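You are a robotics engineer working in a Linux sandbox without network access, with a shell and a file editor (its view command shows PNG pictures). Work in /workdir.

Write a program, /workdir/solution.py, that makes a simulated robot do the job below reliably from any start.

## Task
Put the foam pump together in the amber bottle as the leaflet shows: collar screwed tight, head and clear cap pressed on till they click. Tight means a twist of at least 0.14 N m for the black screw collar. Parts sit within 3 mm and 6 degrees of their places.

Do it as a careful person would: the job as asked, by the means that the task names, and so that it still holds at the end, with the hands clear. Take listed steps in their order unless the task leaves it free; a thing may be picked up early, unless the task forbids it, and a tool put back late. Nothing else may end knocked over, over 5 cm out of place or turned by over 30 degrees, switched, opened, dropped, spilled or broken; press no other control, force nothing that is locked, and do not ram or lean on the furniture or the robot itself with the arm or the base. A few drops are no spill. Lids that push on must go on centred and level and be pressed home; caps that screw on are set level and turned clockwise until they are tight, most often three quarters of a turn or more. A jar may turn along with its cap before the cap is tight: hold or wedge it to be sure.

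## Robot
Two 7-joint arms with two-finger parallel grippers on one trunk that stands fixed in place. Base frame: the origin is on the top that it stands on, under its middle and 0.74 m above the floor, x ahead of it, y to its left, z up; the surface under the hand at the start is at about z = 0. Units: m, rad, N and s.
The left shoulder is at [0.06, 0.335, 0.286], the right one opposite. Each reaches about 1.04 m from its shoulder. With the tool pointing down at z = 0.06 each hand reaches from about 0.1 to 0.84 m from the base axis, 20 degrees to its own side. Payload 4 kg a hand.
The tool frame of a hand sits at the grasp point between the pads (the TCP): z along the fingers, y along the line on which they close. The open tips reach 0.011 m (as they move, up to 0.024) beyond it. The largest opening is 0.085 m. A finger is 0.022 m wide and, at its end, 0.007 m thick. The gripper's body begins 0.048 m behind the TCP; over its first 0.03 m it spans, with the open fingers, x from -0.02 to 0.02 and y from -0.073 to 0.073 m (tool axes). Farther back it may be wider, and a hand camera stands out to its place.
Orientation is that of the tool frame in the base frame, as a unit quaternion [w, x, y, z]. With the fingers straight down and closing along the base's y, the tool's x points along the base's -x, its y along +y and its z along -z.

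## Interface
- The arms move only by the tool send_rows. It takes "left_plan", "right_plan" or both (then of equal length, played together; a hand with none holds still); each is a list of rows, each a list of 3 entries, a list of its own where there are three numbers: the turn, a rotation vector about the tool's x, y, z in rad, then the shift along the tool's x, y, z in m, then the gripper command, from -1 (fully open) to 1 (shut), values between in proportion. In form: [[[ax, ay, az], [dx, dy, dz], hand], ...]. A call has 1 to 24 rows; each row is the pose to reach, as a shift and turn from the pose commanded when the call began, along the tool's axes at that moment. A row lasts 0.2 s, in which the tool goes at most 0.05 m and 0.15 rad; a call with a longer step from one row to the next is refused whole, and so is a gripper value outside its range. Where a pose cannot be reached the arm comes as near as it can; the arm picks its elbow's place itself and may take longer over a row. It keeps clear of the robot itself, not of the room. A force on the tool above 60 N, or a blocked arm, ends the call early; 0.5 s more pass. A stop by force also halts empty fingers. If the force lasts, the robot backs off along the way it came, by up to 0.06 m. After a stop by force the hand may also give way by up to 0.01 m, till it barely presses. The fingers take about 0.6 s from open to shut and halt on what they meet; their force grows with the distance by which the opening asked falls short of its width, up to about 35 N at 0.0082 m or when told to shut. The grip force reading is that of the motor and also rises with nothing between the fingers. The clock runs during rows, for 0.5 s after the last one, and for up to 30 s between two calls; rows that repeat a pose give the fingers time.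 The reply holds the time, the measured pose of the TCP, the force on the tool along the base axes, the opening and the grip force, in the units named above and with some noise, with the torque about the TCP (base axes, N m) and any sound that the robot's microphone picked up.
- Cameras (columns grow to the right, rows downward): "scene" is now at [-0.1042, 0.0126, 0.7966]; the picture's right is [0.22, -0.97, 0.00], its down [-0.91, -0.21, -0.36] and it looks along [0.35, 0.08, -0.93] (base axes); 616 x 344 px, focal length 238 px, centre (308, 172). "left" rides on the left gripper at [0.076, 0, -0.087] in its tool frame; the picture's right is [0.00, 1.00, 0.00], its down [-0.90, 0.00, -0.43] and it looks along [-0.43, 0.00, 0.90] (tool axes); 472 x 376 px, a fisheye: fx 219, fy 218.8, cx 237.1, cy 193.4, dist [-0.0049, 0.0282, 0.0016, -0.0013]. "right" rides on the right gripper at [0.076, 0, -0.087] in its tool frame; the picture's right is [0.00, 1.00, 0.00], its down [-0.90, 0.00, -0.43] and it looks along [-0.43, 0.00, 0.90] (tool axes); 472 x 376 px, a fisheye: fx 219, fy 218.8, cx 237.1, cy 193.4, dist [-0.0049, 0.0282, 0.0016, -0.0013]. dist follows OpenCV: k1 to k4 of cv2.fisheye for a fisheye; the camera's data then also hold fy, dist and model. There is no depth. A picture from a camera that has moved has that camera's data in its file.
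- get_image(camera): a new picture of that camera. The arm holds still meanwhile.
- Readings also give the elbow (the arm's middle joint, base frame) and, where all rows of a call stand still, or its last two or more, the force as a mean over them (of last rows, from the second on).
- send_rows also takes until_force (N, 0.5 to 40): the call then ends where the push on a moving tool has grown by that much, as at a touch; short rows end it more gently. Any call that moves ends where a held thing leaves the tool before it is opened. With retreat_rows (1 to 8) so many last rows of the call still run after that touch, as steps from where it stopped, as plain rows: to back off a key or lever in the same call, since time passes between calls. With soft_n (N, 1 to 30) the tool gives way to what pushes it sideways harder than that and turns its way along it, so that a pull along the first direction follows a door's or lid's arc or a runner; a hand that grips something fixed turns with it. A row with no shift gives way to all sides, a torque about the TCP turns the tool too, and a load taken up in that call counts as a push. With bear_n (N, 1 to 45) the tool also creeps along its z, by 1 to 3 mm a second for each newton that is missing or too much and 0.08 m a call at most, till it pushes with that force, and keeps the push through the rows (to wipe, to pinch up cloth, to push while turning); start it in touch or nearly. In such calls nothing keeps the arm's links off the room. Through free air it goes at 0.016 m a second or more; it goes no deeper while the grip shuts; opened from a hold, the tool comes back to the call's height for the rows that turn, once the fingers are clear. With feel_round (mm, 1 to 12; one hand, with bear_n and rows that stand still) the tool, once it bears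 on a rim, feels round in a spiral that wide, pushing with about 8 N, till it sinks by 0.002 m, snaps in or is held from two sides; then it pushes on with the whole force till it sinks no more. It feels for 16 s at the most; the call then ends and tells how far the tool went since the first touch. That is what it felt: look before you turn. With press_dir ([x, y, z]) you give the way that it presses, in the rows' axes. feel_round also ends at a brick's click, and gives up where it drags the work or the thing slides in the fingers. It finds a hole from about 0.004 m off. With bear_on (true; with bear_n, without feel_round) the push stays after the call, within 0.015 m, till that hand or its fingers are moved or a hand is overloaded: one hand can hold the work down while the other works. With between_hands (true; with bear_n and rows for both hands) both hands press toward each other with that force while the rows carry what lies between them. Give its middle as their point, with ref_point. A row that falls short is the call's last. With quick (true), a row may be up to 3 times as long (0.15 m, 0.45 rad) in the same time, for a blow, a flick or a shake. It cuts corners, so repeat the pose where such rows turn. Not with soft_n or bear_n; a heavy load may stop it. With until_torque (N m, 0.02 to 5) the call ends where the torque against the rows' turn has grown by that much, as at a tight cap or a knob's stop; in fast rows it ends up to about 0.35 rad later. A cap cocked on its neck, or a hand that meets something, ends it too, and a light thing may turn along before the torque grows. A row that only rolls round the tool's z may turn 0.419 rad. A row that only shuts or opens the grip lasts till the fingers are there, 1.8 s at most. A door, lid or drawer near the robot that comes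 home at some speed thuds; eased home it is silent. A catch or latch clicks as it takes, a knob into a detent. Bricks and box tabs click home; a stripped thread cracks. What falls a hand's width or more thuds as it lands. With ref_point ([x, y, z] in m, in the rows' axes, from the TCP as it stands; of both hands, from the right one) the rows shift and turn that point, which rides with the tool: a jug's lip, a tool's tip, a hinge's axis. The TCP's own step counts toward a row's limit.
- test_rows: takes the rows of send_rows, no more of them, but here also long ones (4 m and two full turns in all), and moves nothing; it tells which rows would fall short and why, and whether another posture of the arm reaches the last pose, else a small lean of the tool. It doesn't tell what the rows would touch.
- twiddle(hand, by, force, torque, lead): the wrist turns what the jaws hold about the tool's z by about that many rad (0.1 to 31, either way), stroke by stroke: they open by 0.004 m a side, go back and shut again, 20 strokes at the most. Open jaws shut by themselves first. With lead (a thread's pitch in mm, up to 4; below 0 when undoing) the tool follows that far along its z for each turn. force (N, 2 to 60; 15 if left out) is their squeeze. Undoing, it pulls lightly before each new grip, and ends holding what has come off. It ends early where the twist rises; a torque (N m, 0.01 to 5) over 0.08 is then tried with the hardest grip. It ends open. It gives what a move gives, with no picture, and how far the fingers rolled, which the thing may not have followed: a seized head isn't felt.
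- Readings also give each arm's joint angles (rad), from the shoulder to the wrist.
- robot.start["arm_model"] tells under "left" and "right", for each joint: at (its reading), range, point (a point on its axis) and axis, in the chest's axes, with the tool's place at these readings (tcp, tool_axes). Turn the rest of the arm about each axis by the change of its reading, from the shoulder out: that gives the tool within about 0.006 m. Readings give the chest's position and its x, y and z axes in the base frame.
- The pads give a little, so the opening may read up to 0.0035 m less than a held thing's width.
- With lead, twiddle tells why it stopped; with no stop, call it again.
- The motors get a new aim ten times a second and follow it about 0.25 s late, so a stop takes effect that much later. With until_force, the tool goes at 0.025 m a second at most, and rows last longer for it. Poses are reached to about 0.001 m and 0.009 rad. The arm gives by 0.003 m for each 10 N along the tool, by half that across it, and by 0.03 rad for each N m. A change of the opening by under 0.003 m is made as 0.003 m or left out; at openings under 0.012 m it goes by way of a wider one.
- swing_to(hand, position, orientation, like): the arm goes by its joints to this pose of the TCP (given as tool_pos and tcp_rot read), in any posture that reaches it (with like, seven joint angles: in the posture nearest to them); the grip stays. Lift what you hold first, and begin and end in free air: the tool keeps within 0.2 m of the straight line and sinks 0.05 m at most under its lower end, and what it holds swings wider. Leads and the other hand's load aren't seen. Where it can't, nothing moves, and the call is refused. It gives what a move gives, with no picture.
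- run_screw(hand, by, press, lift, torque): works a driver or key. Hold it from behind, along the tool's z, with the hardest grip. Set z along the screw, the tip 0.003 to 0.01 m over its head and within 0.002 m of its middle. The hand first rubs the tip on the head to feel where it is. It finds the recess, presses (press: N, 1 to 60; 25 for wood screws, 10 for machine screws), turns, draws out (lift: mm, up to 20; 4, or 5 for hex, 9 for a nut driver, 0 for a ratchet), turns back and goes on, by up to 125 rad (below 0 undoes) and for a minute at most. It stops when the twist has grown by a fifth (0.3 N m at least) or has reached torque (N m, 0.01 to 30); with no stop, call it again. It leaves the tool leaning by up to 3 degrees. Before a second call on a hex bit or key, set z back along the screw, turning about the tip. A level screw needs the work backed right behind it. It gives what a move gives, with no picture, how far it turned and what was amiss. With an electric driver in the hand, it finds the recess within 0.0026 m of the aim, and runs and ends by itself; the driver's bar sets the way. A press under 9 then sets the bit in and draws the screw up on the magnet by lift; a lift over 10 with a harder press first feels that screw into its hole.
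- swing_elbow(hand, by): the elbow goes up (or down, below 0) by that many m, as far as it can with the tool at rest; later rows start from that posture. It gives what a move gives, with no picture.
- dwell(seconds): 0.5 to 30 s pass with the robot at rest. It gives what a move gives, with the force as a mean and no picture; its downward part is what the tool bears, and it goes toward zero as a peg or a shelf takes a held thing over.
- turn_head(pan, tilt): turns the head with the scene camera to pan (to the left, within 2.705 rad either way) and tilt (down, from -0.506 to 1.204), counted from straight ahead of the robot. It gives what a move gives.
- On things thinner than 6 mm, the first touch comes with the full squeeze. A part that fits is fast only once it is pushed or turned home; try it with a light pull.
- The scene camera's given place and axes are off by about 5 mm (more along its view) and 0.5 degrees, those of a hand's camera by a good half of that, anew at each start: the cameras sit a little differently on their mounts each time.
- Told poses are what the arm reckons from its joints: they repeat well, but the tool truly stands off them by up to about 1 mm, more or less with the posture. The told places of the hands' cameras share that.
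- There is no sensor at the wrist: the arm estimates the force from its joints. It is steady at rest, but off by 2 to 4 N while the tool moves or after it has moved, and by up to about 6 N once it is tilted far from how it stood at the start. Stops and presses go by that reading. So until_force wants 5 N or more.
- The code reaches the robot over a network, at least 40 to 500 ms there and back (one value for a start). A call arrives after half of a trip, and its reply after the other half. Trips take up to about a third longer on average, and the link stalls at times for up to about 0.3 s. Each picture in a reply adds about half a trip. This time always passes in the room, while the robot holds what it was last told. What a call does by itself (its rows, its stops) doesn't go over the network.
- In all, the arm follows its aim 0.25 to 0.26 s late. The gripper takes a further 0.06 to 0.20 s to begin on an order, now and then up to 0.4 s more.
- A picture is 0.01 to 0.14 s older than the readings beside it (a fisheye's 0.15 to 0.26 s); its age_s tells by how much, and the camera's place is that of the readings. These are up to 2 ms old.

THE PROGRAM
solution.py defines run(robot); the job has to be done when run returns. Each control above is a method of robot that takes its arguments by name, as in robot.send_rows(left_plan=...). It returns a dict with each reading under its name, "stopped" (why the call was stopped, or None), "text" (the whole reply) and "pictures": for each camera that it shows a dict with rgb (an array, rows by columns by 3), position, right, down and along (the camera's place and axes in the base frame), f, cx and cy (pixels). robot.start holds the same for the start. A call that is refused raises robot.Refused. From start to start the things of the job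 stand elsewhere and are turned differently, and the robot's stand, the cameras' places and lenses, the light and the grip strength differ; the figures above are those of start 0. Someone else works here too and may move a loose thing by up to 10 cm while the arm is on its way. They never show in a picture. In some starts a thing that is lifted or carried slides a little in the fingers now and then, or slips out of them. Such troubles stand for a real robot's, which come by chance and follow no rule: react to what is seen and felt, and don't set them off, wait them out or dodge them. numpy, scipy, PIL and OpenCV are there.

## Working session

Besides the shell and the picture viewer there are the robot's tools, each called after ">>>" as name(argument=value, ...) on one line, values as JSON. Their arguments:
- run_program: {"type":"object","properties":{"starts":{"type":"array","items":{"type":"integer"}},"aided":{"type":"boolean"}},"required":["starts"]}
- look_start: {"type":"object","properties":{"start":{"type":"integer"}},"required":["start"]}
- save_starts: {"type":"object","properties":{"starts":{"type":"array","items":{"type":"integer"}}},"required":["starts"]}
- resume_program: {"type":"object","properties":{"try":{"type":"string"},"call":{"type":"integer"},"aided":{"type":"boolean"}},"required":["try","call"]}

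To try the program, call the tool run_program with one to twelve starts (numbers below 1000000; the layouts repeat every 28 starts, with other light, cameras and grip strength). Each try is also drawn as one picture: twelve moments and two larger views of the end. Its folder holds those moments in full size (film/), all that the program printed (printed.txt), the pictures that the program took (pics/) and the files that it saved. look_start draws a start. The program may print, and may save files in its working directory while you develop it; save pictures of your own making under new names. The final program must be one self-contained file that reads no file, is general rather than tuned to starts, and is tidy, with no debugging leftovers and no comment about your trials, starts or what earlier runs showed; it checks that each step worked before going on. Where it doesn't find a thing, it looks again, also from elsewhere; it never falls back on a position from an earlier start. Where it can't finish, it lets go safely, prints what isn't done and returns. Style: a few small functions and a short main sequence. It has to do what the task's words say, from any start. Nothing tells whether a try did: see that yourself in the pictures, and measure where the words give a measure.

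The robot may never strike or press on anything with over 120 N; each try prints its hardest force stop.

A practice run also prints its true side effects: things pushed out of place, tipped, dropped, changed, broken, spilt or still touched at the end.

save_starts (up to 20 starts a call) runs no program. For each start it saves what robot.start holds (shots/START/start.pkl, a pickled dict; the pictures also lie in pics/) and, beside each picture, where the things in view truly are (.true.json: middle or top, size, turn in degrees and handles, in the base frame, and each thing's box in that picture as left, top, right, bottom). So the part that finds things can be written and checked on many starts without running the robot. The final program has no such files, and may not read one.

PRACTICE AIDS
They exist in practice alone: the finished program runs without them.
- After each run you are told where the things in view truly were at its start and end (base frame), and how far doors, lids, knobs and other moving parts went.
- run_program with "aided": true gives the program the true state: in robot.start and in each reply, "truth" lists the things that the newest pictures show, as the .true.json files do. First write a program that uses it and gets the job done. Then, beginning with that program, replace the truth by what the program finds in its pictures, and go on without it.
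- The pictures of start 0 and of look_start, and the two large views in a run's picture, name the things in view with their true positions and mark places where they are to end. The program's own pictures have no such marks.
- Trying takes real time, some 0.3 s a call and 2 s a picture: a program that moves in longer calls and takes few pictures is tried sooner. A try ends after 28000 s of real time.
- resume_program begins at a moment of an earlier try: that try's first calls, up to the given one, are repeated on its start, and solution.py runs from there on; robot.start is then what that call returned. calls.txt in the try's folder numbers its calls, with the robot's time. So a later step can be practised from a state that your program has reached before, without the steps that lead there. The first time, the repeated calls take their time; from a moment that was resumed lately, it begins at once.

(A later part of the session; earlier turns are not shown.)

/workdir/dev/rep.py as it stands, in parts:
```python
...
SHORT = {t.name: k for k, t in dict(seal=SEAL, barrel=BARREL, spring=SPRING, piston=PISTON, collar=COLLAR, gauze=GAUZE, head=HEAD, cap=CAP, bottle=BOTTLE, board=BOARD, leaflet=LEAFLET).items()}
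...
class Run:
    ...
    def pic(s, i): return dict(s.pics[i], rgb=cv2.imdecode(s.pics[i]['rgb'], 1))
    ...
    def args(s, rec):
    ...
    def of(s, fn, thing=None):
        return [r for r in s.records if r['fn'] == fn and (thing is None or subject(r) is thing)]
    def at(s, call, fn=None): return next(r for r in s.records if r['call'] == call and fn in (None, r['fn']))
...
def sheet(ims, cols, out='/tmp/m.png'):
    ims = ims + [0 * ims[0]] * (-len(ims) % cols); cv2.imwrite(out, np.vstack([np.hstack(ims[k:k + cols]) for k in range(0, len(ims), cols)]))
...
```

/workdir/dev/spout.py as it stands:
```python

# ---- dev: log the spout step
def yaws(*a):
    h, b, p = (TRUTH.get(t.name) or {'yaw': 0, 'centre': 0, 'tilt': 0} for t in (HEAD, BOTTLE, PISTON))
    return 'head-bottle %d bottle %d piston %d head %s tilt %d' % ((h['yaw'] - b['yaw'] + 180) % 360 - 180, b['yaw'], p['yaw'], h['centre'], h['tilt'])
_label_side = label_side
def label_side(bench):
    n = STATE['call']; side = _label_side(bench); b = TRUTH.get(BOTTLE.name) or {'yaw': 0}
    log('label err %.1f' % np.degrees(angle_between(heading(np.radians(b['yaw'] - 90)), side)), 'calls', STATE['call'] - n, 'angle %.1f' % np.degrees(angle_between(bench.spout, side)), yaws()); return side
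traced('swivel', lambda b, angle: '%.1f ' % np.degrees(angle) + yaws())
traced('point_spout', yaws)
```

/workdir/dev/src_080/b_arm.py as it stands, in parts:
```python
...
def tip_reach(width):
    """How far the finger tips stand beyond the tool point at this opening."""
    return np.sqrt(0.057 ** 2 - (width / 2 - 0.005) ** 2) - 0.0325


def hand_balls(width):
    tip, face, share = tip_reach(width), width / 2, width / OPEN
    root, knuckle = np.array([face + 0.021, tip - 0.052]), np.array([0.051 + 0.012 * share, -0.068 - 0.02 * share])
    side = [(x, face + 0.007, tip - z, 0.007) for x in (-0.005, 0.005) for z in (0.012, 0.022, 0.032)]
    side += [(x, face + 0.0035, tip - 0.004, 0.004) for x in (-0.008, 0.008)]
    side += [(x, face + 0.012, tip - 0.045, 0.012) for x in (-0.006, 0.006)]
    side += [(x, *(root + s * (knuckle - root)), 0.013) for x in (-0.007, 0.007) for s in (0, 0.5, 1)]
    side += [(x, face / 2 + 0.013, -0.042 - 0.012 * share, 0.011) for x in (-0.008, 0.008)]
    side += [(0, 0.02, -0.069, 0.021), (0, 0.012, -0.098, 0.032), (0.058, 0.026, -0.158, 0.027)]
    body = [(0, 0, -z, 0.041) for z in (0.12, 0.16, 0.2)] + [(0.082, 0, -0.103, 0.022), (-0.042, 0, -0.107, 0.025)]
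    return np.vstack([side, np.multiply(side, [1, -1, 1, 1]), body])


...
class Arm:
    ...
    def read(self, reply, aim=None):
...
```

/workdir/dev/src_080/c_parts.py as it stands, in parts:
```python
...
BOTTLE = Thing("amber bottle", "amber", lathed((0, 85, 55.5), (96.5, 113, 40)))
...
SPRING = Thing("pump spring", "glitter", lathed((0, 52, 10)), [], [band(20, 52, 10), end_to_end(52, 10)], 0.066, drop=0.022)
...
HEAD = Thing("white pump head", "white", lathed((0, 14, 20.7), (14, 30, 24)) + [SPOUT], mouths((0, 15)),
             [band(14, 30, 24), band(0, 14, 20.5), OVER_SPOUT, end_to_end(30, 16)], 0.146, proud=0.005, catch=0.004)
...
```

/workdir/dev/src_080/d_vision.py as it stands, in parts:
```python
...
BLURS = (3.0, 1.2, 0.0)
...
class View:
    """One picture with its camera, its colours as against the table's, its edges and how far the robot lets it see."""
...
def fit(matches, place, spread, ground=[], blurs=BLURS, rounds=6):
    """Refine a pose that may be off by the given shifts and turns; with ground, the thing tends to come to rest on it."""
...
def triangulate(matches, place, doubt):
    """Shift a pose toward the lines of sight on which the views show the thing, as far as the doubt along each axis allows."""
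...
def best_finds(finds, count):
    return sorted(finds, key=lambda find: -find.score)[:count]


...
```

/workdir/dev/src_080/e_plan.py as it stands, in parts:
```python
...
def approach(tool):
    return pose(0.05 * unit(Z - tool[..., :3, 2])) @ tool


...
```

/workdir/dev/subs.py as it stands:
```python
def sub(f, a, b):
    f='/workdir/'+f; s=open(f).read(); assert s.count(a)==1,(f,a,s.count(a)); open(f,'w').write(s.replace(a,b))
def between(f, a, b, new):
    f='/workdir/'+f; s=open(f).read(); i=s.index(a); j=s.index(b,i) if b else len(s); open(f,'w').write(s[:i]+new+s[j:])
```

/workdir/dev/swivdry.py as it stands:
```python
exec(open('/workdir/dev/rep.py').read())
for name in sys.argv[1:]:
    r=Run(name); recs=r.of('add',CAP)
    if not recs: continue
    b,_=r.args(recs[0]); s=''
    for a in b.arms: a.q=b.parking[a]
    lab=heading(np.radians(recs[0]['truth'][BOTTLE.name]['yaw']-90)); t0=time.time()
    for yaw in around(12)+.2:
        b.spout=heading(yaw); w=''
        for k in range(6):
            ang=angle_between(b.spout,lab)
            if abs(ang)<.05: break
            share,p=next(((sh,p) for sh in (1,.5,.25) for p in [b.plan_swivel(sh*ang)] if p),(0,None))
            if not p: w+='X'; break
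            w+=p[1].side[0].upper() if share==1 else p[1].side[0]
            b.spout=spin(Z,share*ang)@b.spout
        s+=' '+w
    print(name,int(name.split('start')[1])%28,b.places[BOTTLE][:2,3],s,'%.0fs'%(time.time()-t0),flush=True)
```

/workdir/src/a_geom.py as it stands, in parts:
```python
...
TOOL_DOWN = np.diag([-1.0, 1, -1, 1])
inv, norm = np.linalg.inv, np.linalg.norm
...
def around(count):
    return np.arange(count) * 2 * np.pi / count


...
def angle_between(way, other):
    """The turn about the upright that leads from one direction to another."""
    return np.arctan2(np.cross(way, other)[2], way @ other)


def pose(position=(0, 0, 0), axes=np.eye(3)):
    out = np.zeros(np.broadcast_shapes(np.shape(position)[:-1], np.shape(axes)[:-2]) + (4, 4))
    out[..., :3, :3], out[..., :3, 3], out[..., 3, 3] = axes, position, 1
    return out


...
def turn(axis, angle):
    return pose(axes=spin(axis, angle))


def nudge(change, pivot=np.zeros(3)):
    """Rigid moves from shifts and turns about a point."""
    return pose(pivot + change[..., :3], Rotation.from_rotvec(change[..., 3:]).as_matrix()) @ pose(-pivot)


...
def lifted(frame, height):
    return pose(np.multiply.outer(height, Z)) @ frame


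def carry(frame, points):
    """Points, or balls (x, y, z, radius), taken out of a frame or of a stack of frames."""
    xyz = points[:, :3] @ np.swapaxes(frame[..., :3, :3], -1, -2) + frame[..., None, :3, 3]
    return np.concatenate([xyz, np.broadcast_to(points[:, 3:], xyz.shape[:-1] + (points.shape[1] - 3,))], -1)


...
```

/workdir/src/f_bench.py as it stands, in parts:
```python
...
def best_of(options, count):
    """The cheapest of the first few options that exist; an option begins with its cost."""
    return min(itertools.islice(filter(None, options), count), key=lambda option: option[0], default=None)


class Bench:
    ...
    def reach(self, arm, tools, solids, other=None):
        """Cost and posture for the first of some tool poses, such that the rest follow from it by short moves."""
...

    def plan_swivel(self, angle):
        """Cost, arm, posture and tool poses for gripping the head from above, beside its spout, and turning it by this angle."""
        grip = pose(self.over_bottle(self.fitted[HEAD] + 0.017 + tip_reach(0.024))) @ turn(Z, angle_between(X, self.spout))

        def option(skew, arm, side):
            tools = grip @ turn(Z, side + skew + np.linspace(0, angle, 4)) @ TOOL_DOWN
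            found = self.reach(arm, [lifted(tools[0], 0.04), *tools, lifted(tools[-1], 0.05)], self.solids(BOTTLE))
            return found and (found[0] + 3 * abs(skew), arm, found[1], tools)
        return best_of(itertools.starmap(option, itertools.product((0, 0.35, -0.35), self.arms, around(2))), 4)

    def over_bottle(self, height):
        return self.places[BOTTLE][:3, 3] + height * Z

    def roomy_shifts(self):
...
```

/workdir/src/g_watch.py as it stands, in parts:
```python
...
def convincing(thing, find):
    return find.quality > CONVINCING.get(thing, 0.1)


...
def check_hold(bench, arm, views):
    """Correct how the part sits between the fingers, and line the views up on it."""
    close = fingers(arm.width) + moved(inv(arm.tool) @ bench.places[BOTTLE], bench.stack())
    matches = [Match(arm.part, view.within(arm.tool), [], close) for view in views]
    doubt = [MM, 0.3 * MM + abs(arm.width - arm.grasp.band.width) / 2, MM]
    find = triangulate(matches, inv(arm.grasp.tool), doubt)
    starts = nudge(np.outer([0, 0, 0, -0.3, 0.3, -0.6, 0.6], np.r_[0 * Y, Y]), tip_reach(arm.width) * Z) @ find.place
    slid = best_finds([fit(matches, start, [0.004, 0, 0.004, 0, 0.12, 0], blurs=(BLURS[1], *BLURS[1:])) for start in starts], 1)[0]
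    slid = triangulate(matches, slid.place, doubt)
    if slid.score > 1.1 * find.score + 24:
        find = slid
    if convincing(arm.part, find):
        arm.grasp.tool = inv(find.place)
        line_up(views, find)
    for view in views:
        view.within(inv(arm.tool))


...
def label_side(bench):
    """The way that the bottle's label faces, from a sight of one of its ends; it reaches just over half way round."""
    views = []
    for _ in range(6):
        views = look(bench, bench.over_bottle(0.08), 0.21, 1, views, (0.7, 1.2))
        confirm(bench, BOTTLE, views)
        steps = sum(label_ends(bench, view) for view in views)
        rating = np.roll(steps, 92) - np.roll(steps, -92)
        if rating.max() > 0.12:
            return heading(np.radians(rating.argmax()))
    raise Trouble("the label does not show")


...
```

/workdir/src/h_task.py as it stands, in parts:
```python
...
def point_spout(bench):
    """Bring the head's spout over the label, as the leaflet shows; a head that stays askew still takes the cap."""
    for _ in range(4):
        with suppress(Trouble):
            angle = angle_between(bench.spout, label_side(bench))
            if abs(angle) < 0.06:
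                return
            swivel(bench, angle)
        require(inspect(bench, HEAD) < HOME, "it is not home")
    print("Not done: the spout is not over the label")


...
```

View /tmp/m.png

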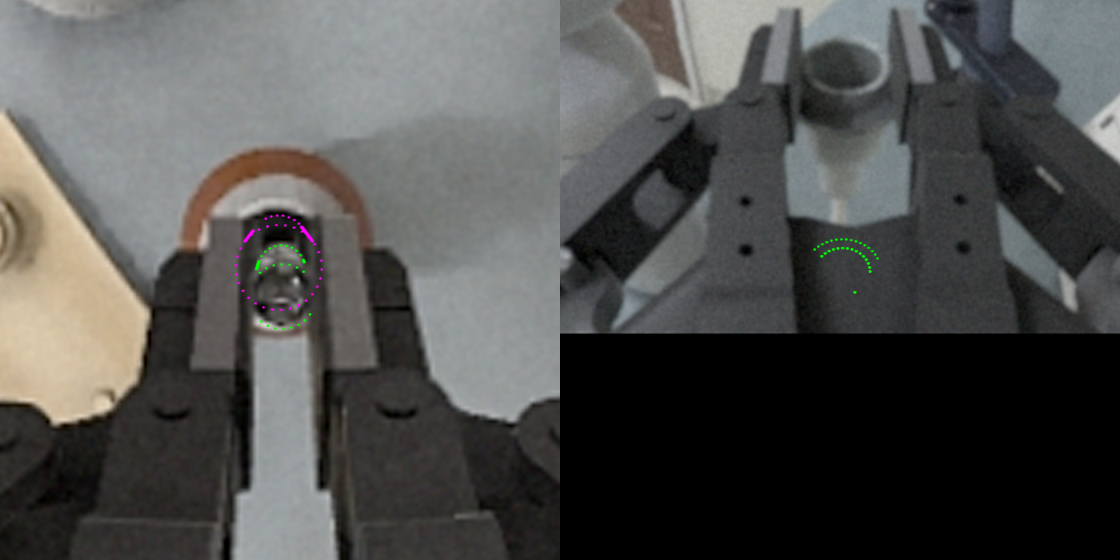

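```bash
cd /workdir; for f in runs/07[5789]_*/log.txt runs/081_*/log.txt; do grep -H TROUBLE $f | sed -E 's/runs\/([0-9]+_start[0-9]+)\/log.txt: *[0-9]+ +[0-9]+ +TROUBLE/\1/'; done | awk '{n=$1; $1=""; a[$0]=a[$0]" "n} END{for(k in a) print k":"a[k]}' | sed 's/_start/_/g' | cut -c1-400
```

```text
 neither hand can get at it: 078_100 078_100 078_100 078_100 078_100 078_100 078_100 078_100 078_100 078_100 078_100 078_145 078_90 078_90 078_90 078_90 078_90 078_90 078_90 078_90 078_90 078_90 078_90 079_99 079_99 079_99 079_99 079_99 079_99 079_99 079_99 079_99 079_99 079_99 081_230
 it has turned in the fingers: 075_93 078_92
 the black screw collar is no longer where it was: 075_86 078_116
 the amber bottle is no longer where it was: 078_116 081_235 081_235
 the clear dust cap is nowhere to be seen: 079_100 079_100 079_100
 it keeps lying awkwardly: 078_122 078_122 078_122 078_122 078_122 078_122 078_122 078_122 078_122 078_122 078_122 078_99 078_99 078_99 078_99 078_99 078_99 078_99 078_99 078_99 078_99 078_99
 the hand can't bring it to the bottle: 075_93 075_93 075_93 075_93 075_93
 it is not home: 077_75 077_75
 there is no way to set it down: 075_93 075_93 075_93 075_93 075_93 075_93
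 the yellow gauze insert is nowhere to be seen: 075_91 075_91 075_91 075_91 075_91 075_91 075_91 075_91 075_91 075_91 075_91
 the fingers did not get hold of it: 075_86 075_93 078_116 079_100 081_233
 it slipped out of the fingers: 075_70 075_71 075_71 075_93 075_93 077_64 077_79 078_100 078_116 078_121 078_121 078_121 078_122 078_145 078_145 078_145 078_87 078_87 078_87 078_90 078_90 078_90 078_92 078_92 078_92 078_95 078_95 078_95 078_96 078_96 078_96 078_97 078_97 078_97 078_99 078_99 078_99 079_100 079_100 079_100 079_103 079_122 079_122 079_122 079_124 079_90 079_90 079_90 079_99 079_99 0
 the teal piston is nowhere to be seen: 075_89 075_89 075_89 075_89 075_89 075_89 075_89 075_89 075_89 075_89 075_89 075_89
 the black screw collar is nowhere to be seen: 078_116 078_116 078_116 078_116 078_116 078_116 078_116 078_116 078_116
 it is not in its place: 075_91 077_75 077_81 079_103
 it does not go in: 075_70 075_70 075_91 075_93 078_121 078_87 078_95 078_96 079_122 081_228 081_228
```

```bash
cd /workdir; cat src/e_plan.py; cat > /tmp/h3.py <<'E'
exec(open('/workdir/dev/rep.py').read())
ims=[]
for name,call in (('081_start235',89),('081_start228',126)):
    r=Run(name); rec=r.at(call,'check_hold'); b,arm,views=r.args(rec)
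    p=r.pic(rec['args'][2][1][-1][1][1])
    for extra in ([],[(0.012,0,-0.057,0.013)]):
        balls=carry(arm.tool,np.vstack([hand_balls(arm.width)]+extra)); v=View(p,balls,arm)
        m=cv2.resize(np.uint8((v.free<1)*255),p['rgb'].shape[1::-1],interpolation=0); im=(255*(p['rgb'][:,:,::-1]/255.)**.7).astype(np.uint8).copy()
        im[cv2.Canny(m,50,100)>0]=(0,255,0); ims.append(im)
sheet(ims,2)
E
python3 /tmp/h3.py
```

```text
# ---------------------------------------------------------------- planning grasps

WIDE = 0.018          # by how much the fingers open from a part where there is room
STROKE = 1.6          # by how much the hand turns the collar with one grip


@dataclass
class Grasp:
    tool: np.ndarray          # the tool's pose in the part's frame
    band: Band
    opening: float
    cost: float


def holds(band, tilt):
    """Tool poses at this tilt from a part's axis that hold the band, and what each lacks of a perfect hold."""
    heights = [band.low + 0.0102] if band is WALL else np.arange(band.low - 0.006, band.high + 0.008, 0.002)
    backs = np.arange(0, 0.011, 0.002) * np.sign(np.sin(tilt)) if abs(np.sin(tilt)) > 0.1 else [0]
    tools = pose([(-back, 0.0146 * (band is WALL), height) for back in backs for height in heights])
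    tools = tools @ turn(Y, -tilt) @ TOOL_DOWN @ pose([0, 0, 0.01 - tip_reach(band.width)])
    x, _, z = np.moveaxis(carry(inv(tools), np.outer(np.linspace(band.low, band.high, 15), Z)), -1, 0)
    behind = tip_reach(band.width) - z
    inside = np.min([0.011 - np.abs(x), behind, 0.037 - behind], 0)
    depth, length = inside.max(-1), (inside > 0).mean(-1) * (band.high - band.low)
    lack = 2 * np.maximum(0, 1 - depth / 0.008) + np.maximum(0, 1 - length / 0.014) + np.maximum(0, 3 - length / 0.002)
    good = (depth > 0.0025) & (length > min(0.005, 0.8 * (band.high - band.low)))
    return tools[good], lack[good]


def release_height(part, width, tools, below, room=1.5 * MM):
    """How far above its seat the part has to be let go for the fingers to clear what is below."""
    hand = np.vstack([hand_points(width), hand_points(width + 0.008)])
    heights = np.r_[np.arange(0, part.drop + MM / 2, MM), np.inf]
    clear = [gap(carry(lifted(tools, part.seat + part.proud + h), hand), below) > room - 2.5 * MM * (part is SEAL) for h in heights[:-1]]
    return heights[np.argmax(clear + [np.full(np.shape(clear[0]), True)], 0)]


def approach(tool):
    return pose(0.05 * unit(Z - tool[..., :3, 2])) @ tool


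def best_grasp(part, band, place, options, costs, solids):
    """The cheapest of some like tool poses, if any fits, counting also how narrowly the hand gets there."""
    own = [] if band is WALL else moved(place, part.solids)
    wider = [(frame, half) for frame, half in own if half[0] > band.width / 2 + MM or np.isfinite(half[1]) and not len(band.azimuths)]
    tools, least = place @ options, (0.3 if part in (SEAL, SPRING, GAUZE) else 1.2) * MM
    shut = gap(carry(tools, hand_points(band.width)), solids + wider)
    order = np.argsort(costs + 100 * np.maximum(0, 0.005 - shut) + 100 * (shut < least))[:4]
    order, found = order[shut[order] > least], []
    for play in ((0.005,) if band is WALL else (0.009, 0.006, 0.004)) if len(order) else ():
        opening = band.width + 2 * play
        way = np.linspace(tools[order], approach(tools[order]), 5)
        room = np.minimum(gap(carry(way, hand_points(opening)), solids + own).min(0), shut[order])
        total = costs[order] + 100 * np.maximum(0, 0.005 - room) + 20 * np.maximum(0, 0.012 - room) + 40 * (0.009 - play)
        found += [Grasp(options[i], band, opening, cost) for i, cost, fits in zip(order, total, room > least) if fits]
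        if room[0] > 0.005:
            break
    return sorted(found, key=lambda grasp: grasp.cost)[:1]


def grasps(part, place, solids, below=None):
    """Grasps of a part where it lies, cheapest first; with below, only such as can also put it into the bottle."""
    solids = nearby(solids + MAST + ARM_BASES, place[:3, 3], 0.3)
    kinds, found, drops = [], [], {}
    for band in part.bands:
        for tilt in [0] if band is WALL else np.radians(np.arange(-165, 181, 15)):
            tools, lack = holds(band, tilt)
            azimuths = band.azimuths if len(band.azimuths) else np.arctan2(place[2, 1], place[2, 0]) + around(24)
            for frame in band.frame @ turn(Z, azimuths) if len(tools) else []:
                up = (place @ frame @ tools[0])[2, :3]
                if up[2] < 0.01 and abs(up[1]) < 0.45:
                    awkward = 0.8 * (1 + up[2]) + 0.25 * abs(tilt) + 1.5 * max(0, -up[0]) + 2 * abs(up[1])
                    kinds.append((band, tilt, frame @ tools, lack + awkward))
    for band, tilt, options, costs in sorted(kinds, key=lambda kind: kind[3].min()):
        found.sort(key=lambda grasp: -grasp.cost)
        while found and found[-1].cost < costs.min() + 0.3:
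            yield found.pop()
        if (band, tilt) not in drops:
            drops[band, tilt] = 0 if below is None else release_height(part, band.width, options, below)
        costs = costs + 30 * drops[band, tilt]
        if costs.min() < np.inf:
            found += best_grasp(part, band, place, options[costs < np.inf], costs[costs < np.inf], solids)
    yield from sorted(found, key=lambda grasp: grasp.cost)
```

View /tmp/m.png

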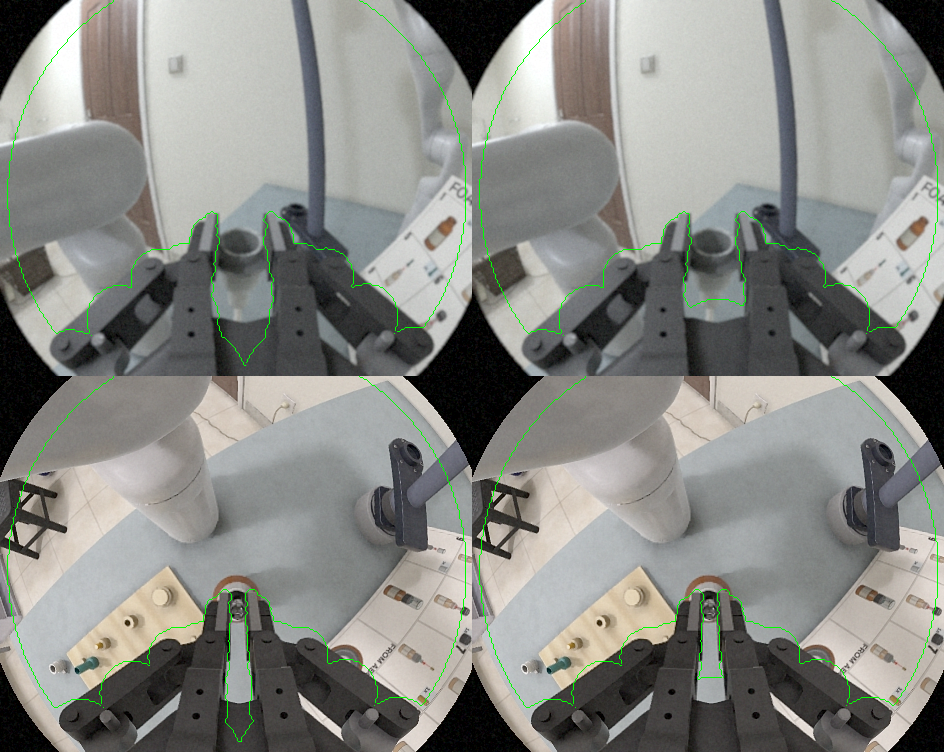

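```bash
cd /workdir; python3 - <<'E'
import sys; sys.path.insert(0,'dev')
from subs import *
sub('src/b_arm.py', '''    body = [(0, 0, -z, 0.041) for z in (0.12, 0.16, 0.2)] + [(0.082, 0, -0.103, 0.022), (-0.042, 0, -0.107, 0.025)]
''','''    body = [(0, 0, -z, 0.041) for z in (0.12, 0.16, 0.2)] + [(0.009, 0, -0.06, 0.012), (0.082, 0, -0.103, 0.022), (-0.042, 0, -0.107, 0.025)]
''')
between('src/g_watch.py', '    starts = nudge(np.outer([0, 0, 0, -0.3', '    if convincing(arm.part, find):', '''    tip = tip_reach(arm.width) * Z
    starts = nudge(np.outer([0, 0, 0, -0.3, 0.3, -0.6, 0.6], np.r_[0 * Y, Y]), tip) @ find.place
    fits = (fit(matches, start, [0.004, 0, 0.004, 0, 0.12, 0], blurs=(BLURS[1], *BLURS[1:])) for start in starts)
    likely = [slid for slid in fits if norm(carry(slid.place @ arm.grasp.tool, tip[None]) - tip) < 0.016]      # it slides only a little
    slid = triangulate(matches, best_finds(likely or [find], 1)[0].place, doubt)
    if slid.score > 1.1 * find.score + 24:
        find = slid
''')
between('src/f_bench.py', '    def plan_swivel', '    def over_bottle', '''    def plan_swivel(self, angle):
        """Cost, arm, posture and tool poses for gripping the head from above, beside its spout, and turning it by this angle."""
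        grip = pose(self.over_bottle(self.fitted[HEAD] + 0.024)) @ turn(Z, angle_between(X, self.spout))
        hand, solids = TOOL_DOWN @ pose((0.007 - tip_reach(0.024)) * Z), self.solids(BOTTLE)

        def option(tilt, skew, arm, side):
            tools = grip @ turn(Z, side + skew + np.linspace(0, angle, 4)) @ turn(Y, tilt) @ hand
            found = self.reach(arm, [lifted(tools[0], 0.04), *tools, approach(tools[-1])], solids)
            return found and (found[0] + 3 * abs(skew) + 3 * abs(tilt), arm, found[1], tools)
        leeway = (0, 0.35, -0.35)
        return best_of(itertools.starmap(option, itertools.product(leeway, leeway, self.arms, around(2))), 4)

''')
sub('src/h_task.py', '''    for _ in range(4):
        with suppress(Trouble):
            angle = angle_between''', '''    for _ in range(6):
        with suppress(Trouble):
            angle = angle_between''')
sub('src/h_task.py', 'print("Not done: the spout is not over the label")', 'print("Not done: the spout was not seen over the label")')
E
sed -i "s/w+=p\[1\].side\[0\].upper() if share==1 else p\[1\].side\[0\]/w+=(p[1].side[0].upper() if share==1 else p[1].side[0])+'t'*int(p[3][0][2,2]>-.99)/" dev/swivdry.py
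(ulimit -v 2000000; export OMP_NUM_THREADS=1 OPENBLAS_NUM_THREADS=1; python3 dev/swivdry.py $(ls runs | grep '^079_start1[0-4]') & python3 dev/swivdry.py $(ls runs | grep -E '^075_start(68|71|88|93|94)|^067_start6|^081_start2(28|29|33|35)') ; wait)
```

```text
079_start100 16 [0.153 0.12 ]  R R R R R R R R R R R R 2s
079_start101 17 [0.151 0.175]  R L R R R R R R R R R R 2s
067_start60 4 [ 0.177 -0.233]  lL lL lL L L L L L L L L L 5s
079_start103 19 [0.198 0.153]  R R R R R R R R R R R R 2s
079_start112 0 [0.169 0.189]  L R R R R R  R R R R R 2s
079_start115 3 [0.179 0.137]  R R R R R R R R R R R R 2s
067_start61 5 [ 0.168 -0.216]  R lL lL R L L L L L L L L 4s
067_start63 7 [0.205 0.108]  L L L L L L  L L L L L 2s
075_start68 12 [ 0.166 -0.203]  R Lt R R L L L L L L L L 3s
079_start122 10 [ 0.12  -0.205]  lRt rtL rtL Lt L L L L Lt Lt Rt Rt 7s
079_start123 11 [ 0.165 -0.203]  R R R L L L L L L L R R 3s
075_start71 15 [ 0.161 -0.221]  lL lL lL Rt L L L L L L L L 6s
079_start124 12 [ 0.167 -0.204]  R lL R R L L L L L L L R 4s
075_start88 4 [ 0.176 -0.232]  lL lL lL L L L L L L L L L 5s
079_start127 15 [ 0.161 -0.219]  lL lL lL Rt L L L L L L L L 5s
075_start93 9 [ 0.16  -0.228]  lL lL lL L L L L L L L L Rt 5s
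079_start144 4 [ 0.177 -0.236]  lL lL lL Rt L L L L L L L L 5s
075_start94 10 [ 0.117 -0.205]  lRt rtL rtL Lt L L L L Lt Lt Rt Rt 6s
081_start228 4 [ 0.171 -0.236]  lL lL lL Rt L L L L L L L L 5s
081_start229 5 [ 0.164 -0.216]  R lL lL L L L L L L L L L 4s
081_start233 9 [ 0.157 -0.229]  lLt rtL lL lLt L Lt Lt  Lt Lt Rt Rt 7s
081_start235 11 [ 0.161 -0.203]  R R R L L L L L L L R R 3s
```

```bash
cd /workdir; cat > /tmp/h4.py <<'E'
exec(open('/workdir/dev/rep.py').read())
for name in sys.argv[1:]:
    r=Run(name); out=[]
    for rec in r.of('check_hold'):
        b,arm,views=r.args(rec); t=rec['truth'].get(arm.part.name)
        if not t: continue
        def err():
            p=arm.tool@inv(arm.grasp.tool); return 1000*norm((p@[0.0035*(arm.part is HEAD),0,arm.part.height/2,1])[:3]-t['centre'])
        e0=err(); check_hold(b,arm,views); e1=err()
        if max(e0,e1)>3.5: out.append('%s@%d %.1f->%.1f v%d'%(SHORT[arm.part.name],rec['call'],e0,e1,len(views)))
    print(name,len(r.of('check_hold')),*out,sep=' | ',flush=True)
E
(ulimit -v 2000000; export OMP_NUM_THREADS=1 OPENBLAS_NUM_THREADS=1; python3 /tmp/h4.py $(ls runs | grep -E '^081_|^079_') > /tmp/o1 2>&1 & python3 /tmp/h4.py $(ls runs | grep -E '^077_|^075_') > /tmp/o2 2>&1; wait); cat /tmp/o1 /tmp/o2
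```

```text
079_start100 | 7
079_start101 | 9 | spring@154 2.2->5.6 v2
079_start103 | 11
079_start112 | 10
079_start115 | 8
079_start122 | 12 | collar@187 5.4->4.9 v1 | collar@191 4.8->2.5 v1
079_start123 | 8
079_start124 | 9
079_start127 | 9
079_start144 | 9
079_start90 | 10 | spring@186 0.9->5.3 v2 | spring@191 5.2->4.9 v2
079_start99 | 5
081_start228 | 14 | spring@130 31.8->31.8 v1 | spring@152 31.8->31.8 v1 | spring@238 31.9->31.8 v1 | spring@242 32.1->31.6 v1 | spring@264 31.1->30.8 v1
081_start229 | 9
081_start230 | 8
081_start231 | 10
081_start232 | 8 | barrel@94 4.2->0.8 v2
081_start233 | 9
081_start235 | 11
081_start237 | 8
081_start238 | 9
081_start240 | 9
075_start67 | 8
075_start68 | 8
075_start69 | 10
075_start70 | 14
075_start71 | 9
075_start83 | 8
075_start86 | 8
075_start88 | 10
075_start89 | 4
075_start91 | 10 | collar@175 4.0->1.5 v2 | collar@180 3.6->2.7 v2
075_start93 | 11 | head@492 5.4->1.1 v2 | cap@616 4.6->4.4 v1 | cap@620 4.4->4.4 v1 | cap@642 4.1->4.1 v1
075_start94 | 8 | head@390 7.1->4.5 v1
077_start64 | 9 | collar@208 6.1->4.6 v1 | collar@212 5.2->1.2 v1
077_start72 | 9
077_start73 | 9
077_start74 | 9
077_start75 | 10 | piston@260 4.0->1.8 v2
077_start76 | 8
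077_start77 | 8
077_start78 | 8
077_start79 | 8
077_start80 | 9 | collar@190 2.5->3.6 v2
077_start81 | 11 | head@333 1.5->4.8 v1 | head@337 3.8->3.7 v1
077_start82 | 8
```

```bash
cd /workdir; cat > /tmp/h5.py <<'E'
exec(open('/workdir/dev/rep.py').read())
for name in sys.argv[1:]:
    r=Run(name)
    for rec in r.of('check_hold',SPRING)[:1]:
        out=[]
        for k in range(3):
            b,arm,views=r.args(rec); t=rec['truth'].get(arm.part.name)
            if not t: break
            def err():
                p=arm.tool@inv(arm.grasp.tool); e=1000*((p@[0,0,arm.part.height/2,1])[:3]-t['centre']); return '%.1f/%+.1f/%.0f'%(norm(e[:2]),e[2],np.degrees(np.arccos(min(1,p[2,2]))))
            e0=err(); check_hold(b,arm,views); out.append(err())
        if out: print(name,'v%d'%len(views),'true tilt',t['tilt'],e0,'->',*out,flush=True)
E
(ulimit -v 2000000; export OMP_NUM_THREADS=1 OPENBLAS_NUM_THREADS=1; python3 /tmp/h5.py $(ls runs | grep -E '^081_|^079_|^078_') > /tmp/o1 2>&1 & python3 /tmp/h5.py $(ls runs | grep -E '^077_|^075_|^072_') > /tmp/o2 2>&1; wait); cat /tmp/o1 /tmp/o2
```

```text
078_start100 v2 true tilt 0 1.0/-1.3/0 -> 1.0/-1.3/0 1.1/-1.3/0 1.0/-1.3/0
078_start116 v1 true tilt 1 0.5/+0.0/0 -> 0.2/-0.0/0 2.3/-0.3/0 0.5/-0.1/0
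078_start121 v2 true tilt 1 0.6/-0.4/0 -> 0.4/+0.4/0 0.5/+0.4/0 0.8/+0.4/0
078_start122 v2 true tilt 2 1.1/-0.2/0 -> 1.1/-0.7/0 1.1/-1.3/0 1.1/-0.6/0
078_start145 v1 true tilt 0 0.5/-0.1/0 -> 0.9/-0.2/0 0.8/-0.2/0 1.0/-0.2/0
078_start87 v2 true tilt 1 1.1/-0.1/0 -> 0.6/-0.3/0 0.6/+0.2/0 1.0/-0.0/0
078_start90 v2 true tilt 179 0.3/-0.7/0 -> 1.1/-0.5/0 1.0/-1.4/0 1.1/-0.5/0
078_start92 v2 true tilt 0 1.2/-0.1/0 -> 1.2/-1.0/0 1.1/-0.7/0 1.2/-1.0/0
078_start95 v2 true tilt 1 1.8/+0.0/0 -> 1.2/+1.3/0 1.1/+1.3/0 1.2/+1.3/0
078_start96 v1 true tilt 0 0.6/+0.3/0 -> 0.7/+0.3/0 0.8/+0.3/0 0.8/+0.3/0
078_start97 v2 true tilt 0 1.0/+0.0/0 -> 1.1/-0.4/0 0.6/+0.8/13 1.1/-0.5/0
078_start99 v2 true tilt 1 1.3/+0.2/0 -> 0.5/-1.6/0 0.5/-1.6/0 0.5/-1.6/0
079_start100 v2 true tilt 1 0.5/-1.2/0 -> 0.6/-1.4/0 0.5/-1.2/0 0.5/-1.4/0
079_start101 v2 true tilt 1 2.1/-0.1/0 -> 0.9/-1.5/0 1.4/-5.1/0 1.4/-5.2/0
079_start103 v2 true tilt 0 2.1/-0.8/0 -> 0.4/-0.3/0 0.2/-0.5/0 0.3/-0.4/0
079_start112 v2 true tilt 1 0.7/+0.1/0 -> 1.1/-1.1/0 1.0/-0.5/0 1.1/-1.0/0
079_start115 v2 true tilt 0 0.8/-0.3/0 -> 0.3/-1.5/0 0.4/-2.1/0 0.3/-1.5/0
079_start122 v2 true tilt 1 0.2/+0.4/0 -> 0.2/-3.2/0 0.4/-3.0/0 0.6/-0.3/0
079_start123 v1 true tilt 1 0.7/+0.9/0 -> 1.8/+0.6/0 1.3/+0.6/0 1.4/+0.6/0
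079_start124 v2 true tilt 1 0.7/-0.6/0 -> 0.5/-2.2/0 0.5/-2.2/0 0.5/-2.1/0
079_start127 v2 true tilt 0 1.9/+0.3/0 -> 1.5/-1.0/0 1.6/-0.5/0 1.4/-1.0/0
079_start144 v1 true tilt 1 1.4/-0.7/0 -> 1.1/-0.5/0 0.2/-0.6/0 0.3/-0.6/0
079_start90 v2 true tilt 0 0.8/-0.4/0 -> 0.7/+4.9/0 0.7/+4.8/0 0.6/+4.4/0
079_start99 v2 true tilt 0 1.0/-1.3/0 -> 1.5/+0.8/0 1.5/+0.8/0 1.5/+0.6/0
081_start228 v1 true tilt 0 0.3/+0.1/0 -> 1.2/+0.2/0 0.4/+0.2/0 0.4/+0.2/0
081_start229 v2 true tilt 1 0.8/-0.2/0 -> 1.6/-1.5/0 2.6/-1.7/0 1.6/-1.5/0
081_start230 v1 true tilt 1 1.2/-0.6/0 -> 0.9/-0.9/0 0.9/-0.9/0 0.8/-1.0/0
081_start231 v2 true tilt 1 0.8/+0.2/0 -> 1.4/+0.6/0 1.4/+0.6/0 1.3/+0.6/0
081_start232 v2 true tilt 0 0.9/-1.5/0 -> 1.5/-2.6/0 1.5/-2.5/0 1.5/-2.6/0
081_start233 v2 true tilt 1 2.5/+0.7/0 -> 3.3/-2.1/0 2.1/-2.0/0 2.2/-1.8/0
081_start235 v1 true tilt 2 1.8/+0.5/0 -> 2.7/+0.3/0 2.3/+0.4/0 3.0/+0.3/0
081_start237 v1 true tilt 1 0.8/-0.1/0 -> 1.0/+0.5/0 0.9/+0.4/0 1.0/+0.5/0
081_start238 v2 true tilt 0 0.6/+0.5/0 -> 0.6/+0.4/0 0.6/+0.0/0 0.6/-0.0/0
081_start240 v2 true tilt 0 0.7/+0.6/0 -> 1.0/+0.9/0 1.0/+0.9/0 1.0/+0.9/0
072_start47 v2 true tilt 1 0.6/+0.0/0 -> 0.9/+1.0/0 0.9/+0.8/0 0.7/+1.3/0
072_start56 v2 true tilt 0 1.1/+0.0/0 -> 1.4/-0.2/0 1.3/-0.2/0 1.2/+0.0/0
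072_start57 v2 true tilt 179 0.2/+0.0/0 -> 0.5/-3.0/0 0.8/-0.3/0 0.5/-2.8/0
072_start58 v2 true tilt 1 1.0/-1.3/0 -> 0.8/-0.2/0 0.8/-0.3/0 1.0/-0.5/0
072_start60 v1 true tilt 180 0.4/+0.9/0 -> 0.6/+1.4/0 0.6/+1.5/0 0.6/+1.5/0
072_start61 v2 true tilt 1 1.7/+0.3/0 -> 0.5/+0.0/0 0.5/-0.0/0 0.5/+0.0/0
072_start62 v2 true tilt 0 1.2/-0.1/0 -> 1.3/+1.4/0 1.2/+1.4/0 1.3/+1.4/0
072_start63 v2 true tilt 0 1.6/+0.0/0 -> 1.4/+0.3/0 1.5/+0.4/0 1.4/+0.3/0
072_start66 v2 true tilt 1 2.0/+0.4/0 -> 1.5/+2.4/0 1.4/+2.6/0 1.5/+3.0/0
075_start67 v1 true tilt 1 2.8/-0.0/0 -> 3.0/-0.1/0 3.4/-0.1/0 3.4/-0.1/0
075_start68 v1 true tilt 0 0.3/-0.4/0 -> 0.6/-0.4/0 0.6/-0.4/0 0.7/-0.4/0
075_start69 v2 true tilt 0 1.8/-0.8/0 -> 1.6/+0.9/0 0.4/+1.9/7 1.4/+0.5/0
075_start70 v2 true tilt 1 1.4/+0.1/0 -> 1.2/-1.2/0 1.2/-1.7/0 1.2/-1.7/0
075_start71 v2 true tilt 3 1.7/-1.3/0 -> 1.9/-0.8/0 1.9/-0.8/0 1.9/-1.0/0
075_start83 v2 true tilt 0 1.2/+1.2/0 -> 0.1/-1.1/0 0.1/-1.1/0 0.1/-1.1/0
075_start86 v2 true tilt 1 2.2/-0.9/0 -> 2.5/-2.2/0 2.5/-2.3/0 2.3/-1.5/0
075_start88 v2 true tilt 2 1.1/+0.1/0 -> 0.7/-0.8/0 0.6/-0.5/0 0.6/-2.1/0
075_start89 v2 true tilt 1 1.1/+0.2/0 -> 0.6/-0.3/0 0.7/-0.3/0 0.8/-0.3/0
075_start91 v2 true tilt 1 0.7/-0.8/0 -> 0.9/-1.7/0 0.9/-1.7/0 0.9/-1.6/0
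075_start93 v2 true tilt 1 1.0/-0.1/0 -> 0.7/+0.6/0 0.5/+0.7/0 0.7/+0.7/0
075_start94 v2 true tilt 1 1.0/-0.0/0 -> 0.8/-0.6/0 1.0/-0.7/0 0.8/-0.4/0
077_start64 v2 true tilt 0 1.9/+0.3/0 -> 1.3/+0.3/0 1.3/-0.4/0 1.3/+0.1/0
077_start72 v2 true tilt 1 0.9/+0.0/0 -> 0.3/+0.5/0 0.5/+1.2/0 0.5/+0.5/0
077_start73 v2 true tilt 1 1.5/-0.4/0 -> 1.1/-0.4/0 1.3/+0.5/0 1.3/+0.6/0
077_start74 v2 true tilt 1 0.4/+0.1/0 -> 2.0/-1.0/0 1.6/-1.2/0 1.6/-1.2/0
077_start75 v2 true tilt 0 0.6/+1.8/0 -> 0.8/+1.0/0 0.8/+1.4/0 0.7/+1.2/0
077_start76 v2 true tilt 0 1.0/+0.7/0 -> 1.3/-1.6/0 1.1/-1.4/0 1.2/-1.6/0
077_start77 v2 true tilt 1 0.5/-0.4/0 -> 0.9/+0.2/0 1.0/+0.9/0 0.8/+0.2/0
077_start78 v2 true tilt 0 0.5/+0.4/0 -> 0.2/+0.4/0 0.2/-0.1/0 0.2/+0.3/0
077_start79 v2 true tilt 1 0.6/-0.3/0 -> 0.6/-0.8/0 0.6/-0.7/0 0.4/+0.1/0
077_start80 v2 true tilt 0 1.7/-0.2/0 -> 1.6/-2.0/0 1.4/-2.0/0 1.6/-2.0/0
077_start81 v2 true tilt 0 0.8/-0.1/0 -> 0.6/-1.1/0 0.6/-1.4/0 0.6/-1.2/0
077_start82 v2 true tilt 0 0.2/+0.0/0 -> 0.6/+0.1/0 0.5/+0.1/0 0.4/-0.0/0
```

```bash
cd /workdir; python3 - <<'E'
import sys; sys.path.insert(0,'dev')
from subs import *
sub('src/g_watch.py', '    if slid.score > 1.1 * find.score + 24:\n', '    if slid.score > 1.1 * find.score + 24 and arm.part is not SPRING:      # its outline is too vague for that\n')
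E
sed -n '/^def check_hold/,/^def spot_fitted/p' src/g_watch.py; dev/build.sh dev/aid.py dev/hook.py dev/spout.py; python3 -c "import ast;ast.parse(open('solution.py').read())"; python3 -c "print([(s,s%28) for s in (234,262,290,318,236,239,256,261,267,241,242,243)])"
```

```text
def check_hold(bench, arm, views):
    """Correct how the part sits between the fingers, and line the views up on it."""
    close = fingers(arm.width) + moved(inv(arm.tool) @ bench.places[BOTTLE], bench.stack())
    matches = [Match(arm.part, view.within(arm.tool), [], close) for view in views]
    doubt = [MM, 0.3 * MM + abs(arm.width - arm.grasp.band.width) / 2, MM]
    find = triangulate(matches, inv(arm.grasp.tool), doubt)
    tip = tip_reach(arm.width) * Z
    starts = nudge(np.outer([0, 0, 0, -0.3, 0.3, -0.6, 0.6], np.r_[0 * Y, Y]), tip) @ find.place
    fits = (fit(matches, start, [0.004, 0, 0.004, 0, 0.12, 0], blurs=(BLURS[1], *BLURS[1:])) for start in starts)
    likely = [slid for slid in fits if norm(carry(slid.place @ arm.grasp.tool, tip[None]) - tip) < 0.016]      # it slides only a little
    slid = triangulate(matches, best_finds(likely or [find], 1)[0].place, doubt)
    if slid.score > 1.1 * find.score + 24 and arm.part is not SPRING:      # its outline is too vague for that
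        find = slid
    if convincing(arm.part, find):
        arm.grasp.tool = inv(find.place)
        line_up(views, find)
    for view in views:
        view.within(inv(arm.tool))


def spot_fitted(bench, part, views):
[(234, 10), (262, 10), (290, 10), (318, 10), (236, 12), (239, 15), (256, 4), (261, 9), (267, 15), (241, 17), (242, 18), (243, 19)]
```

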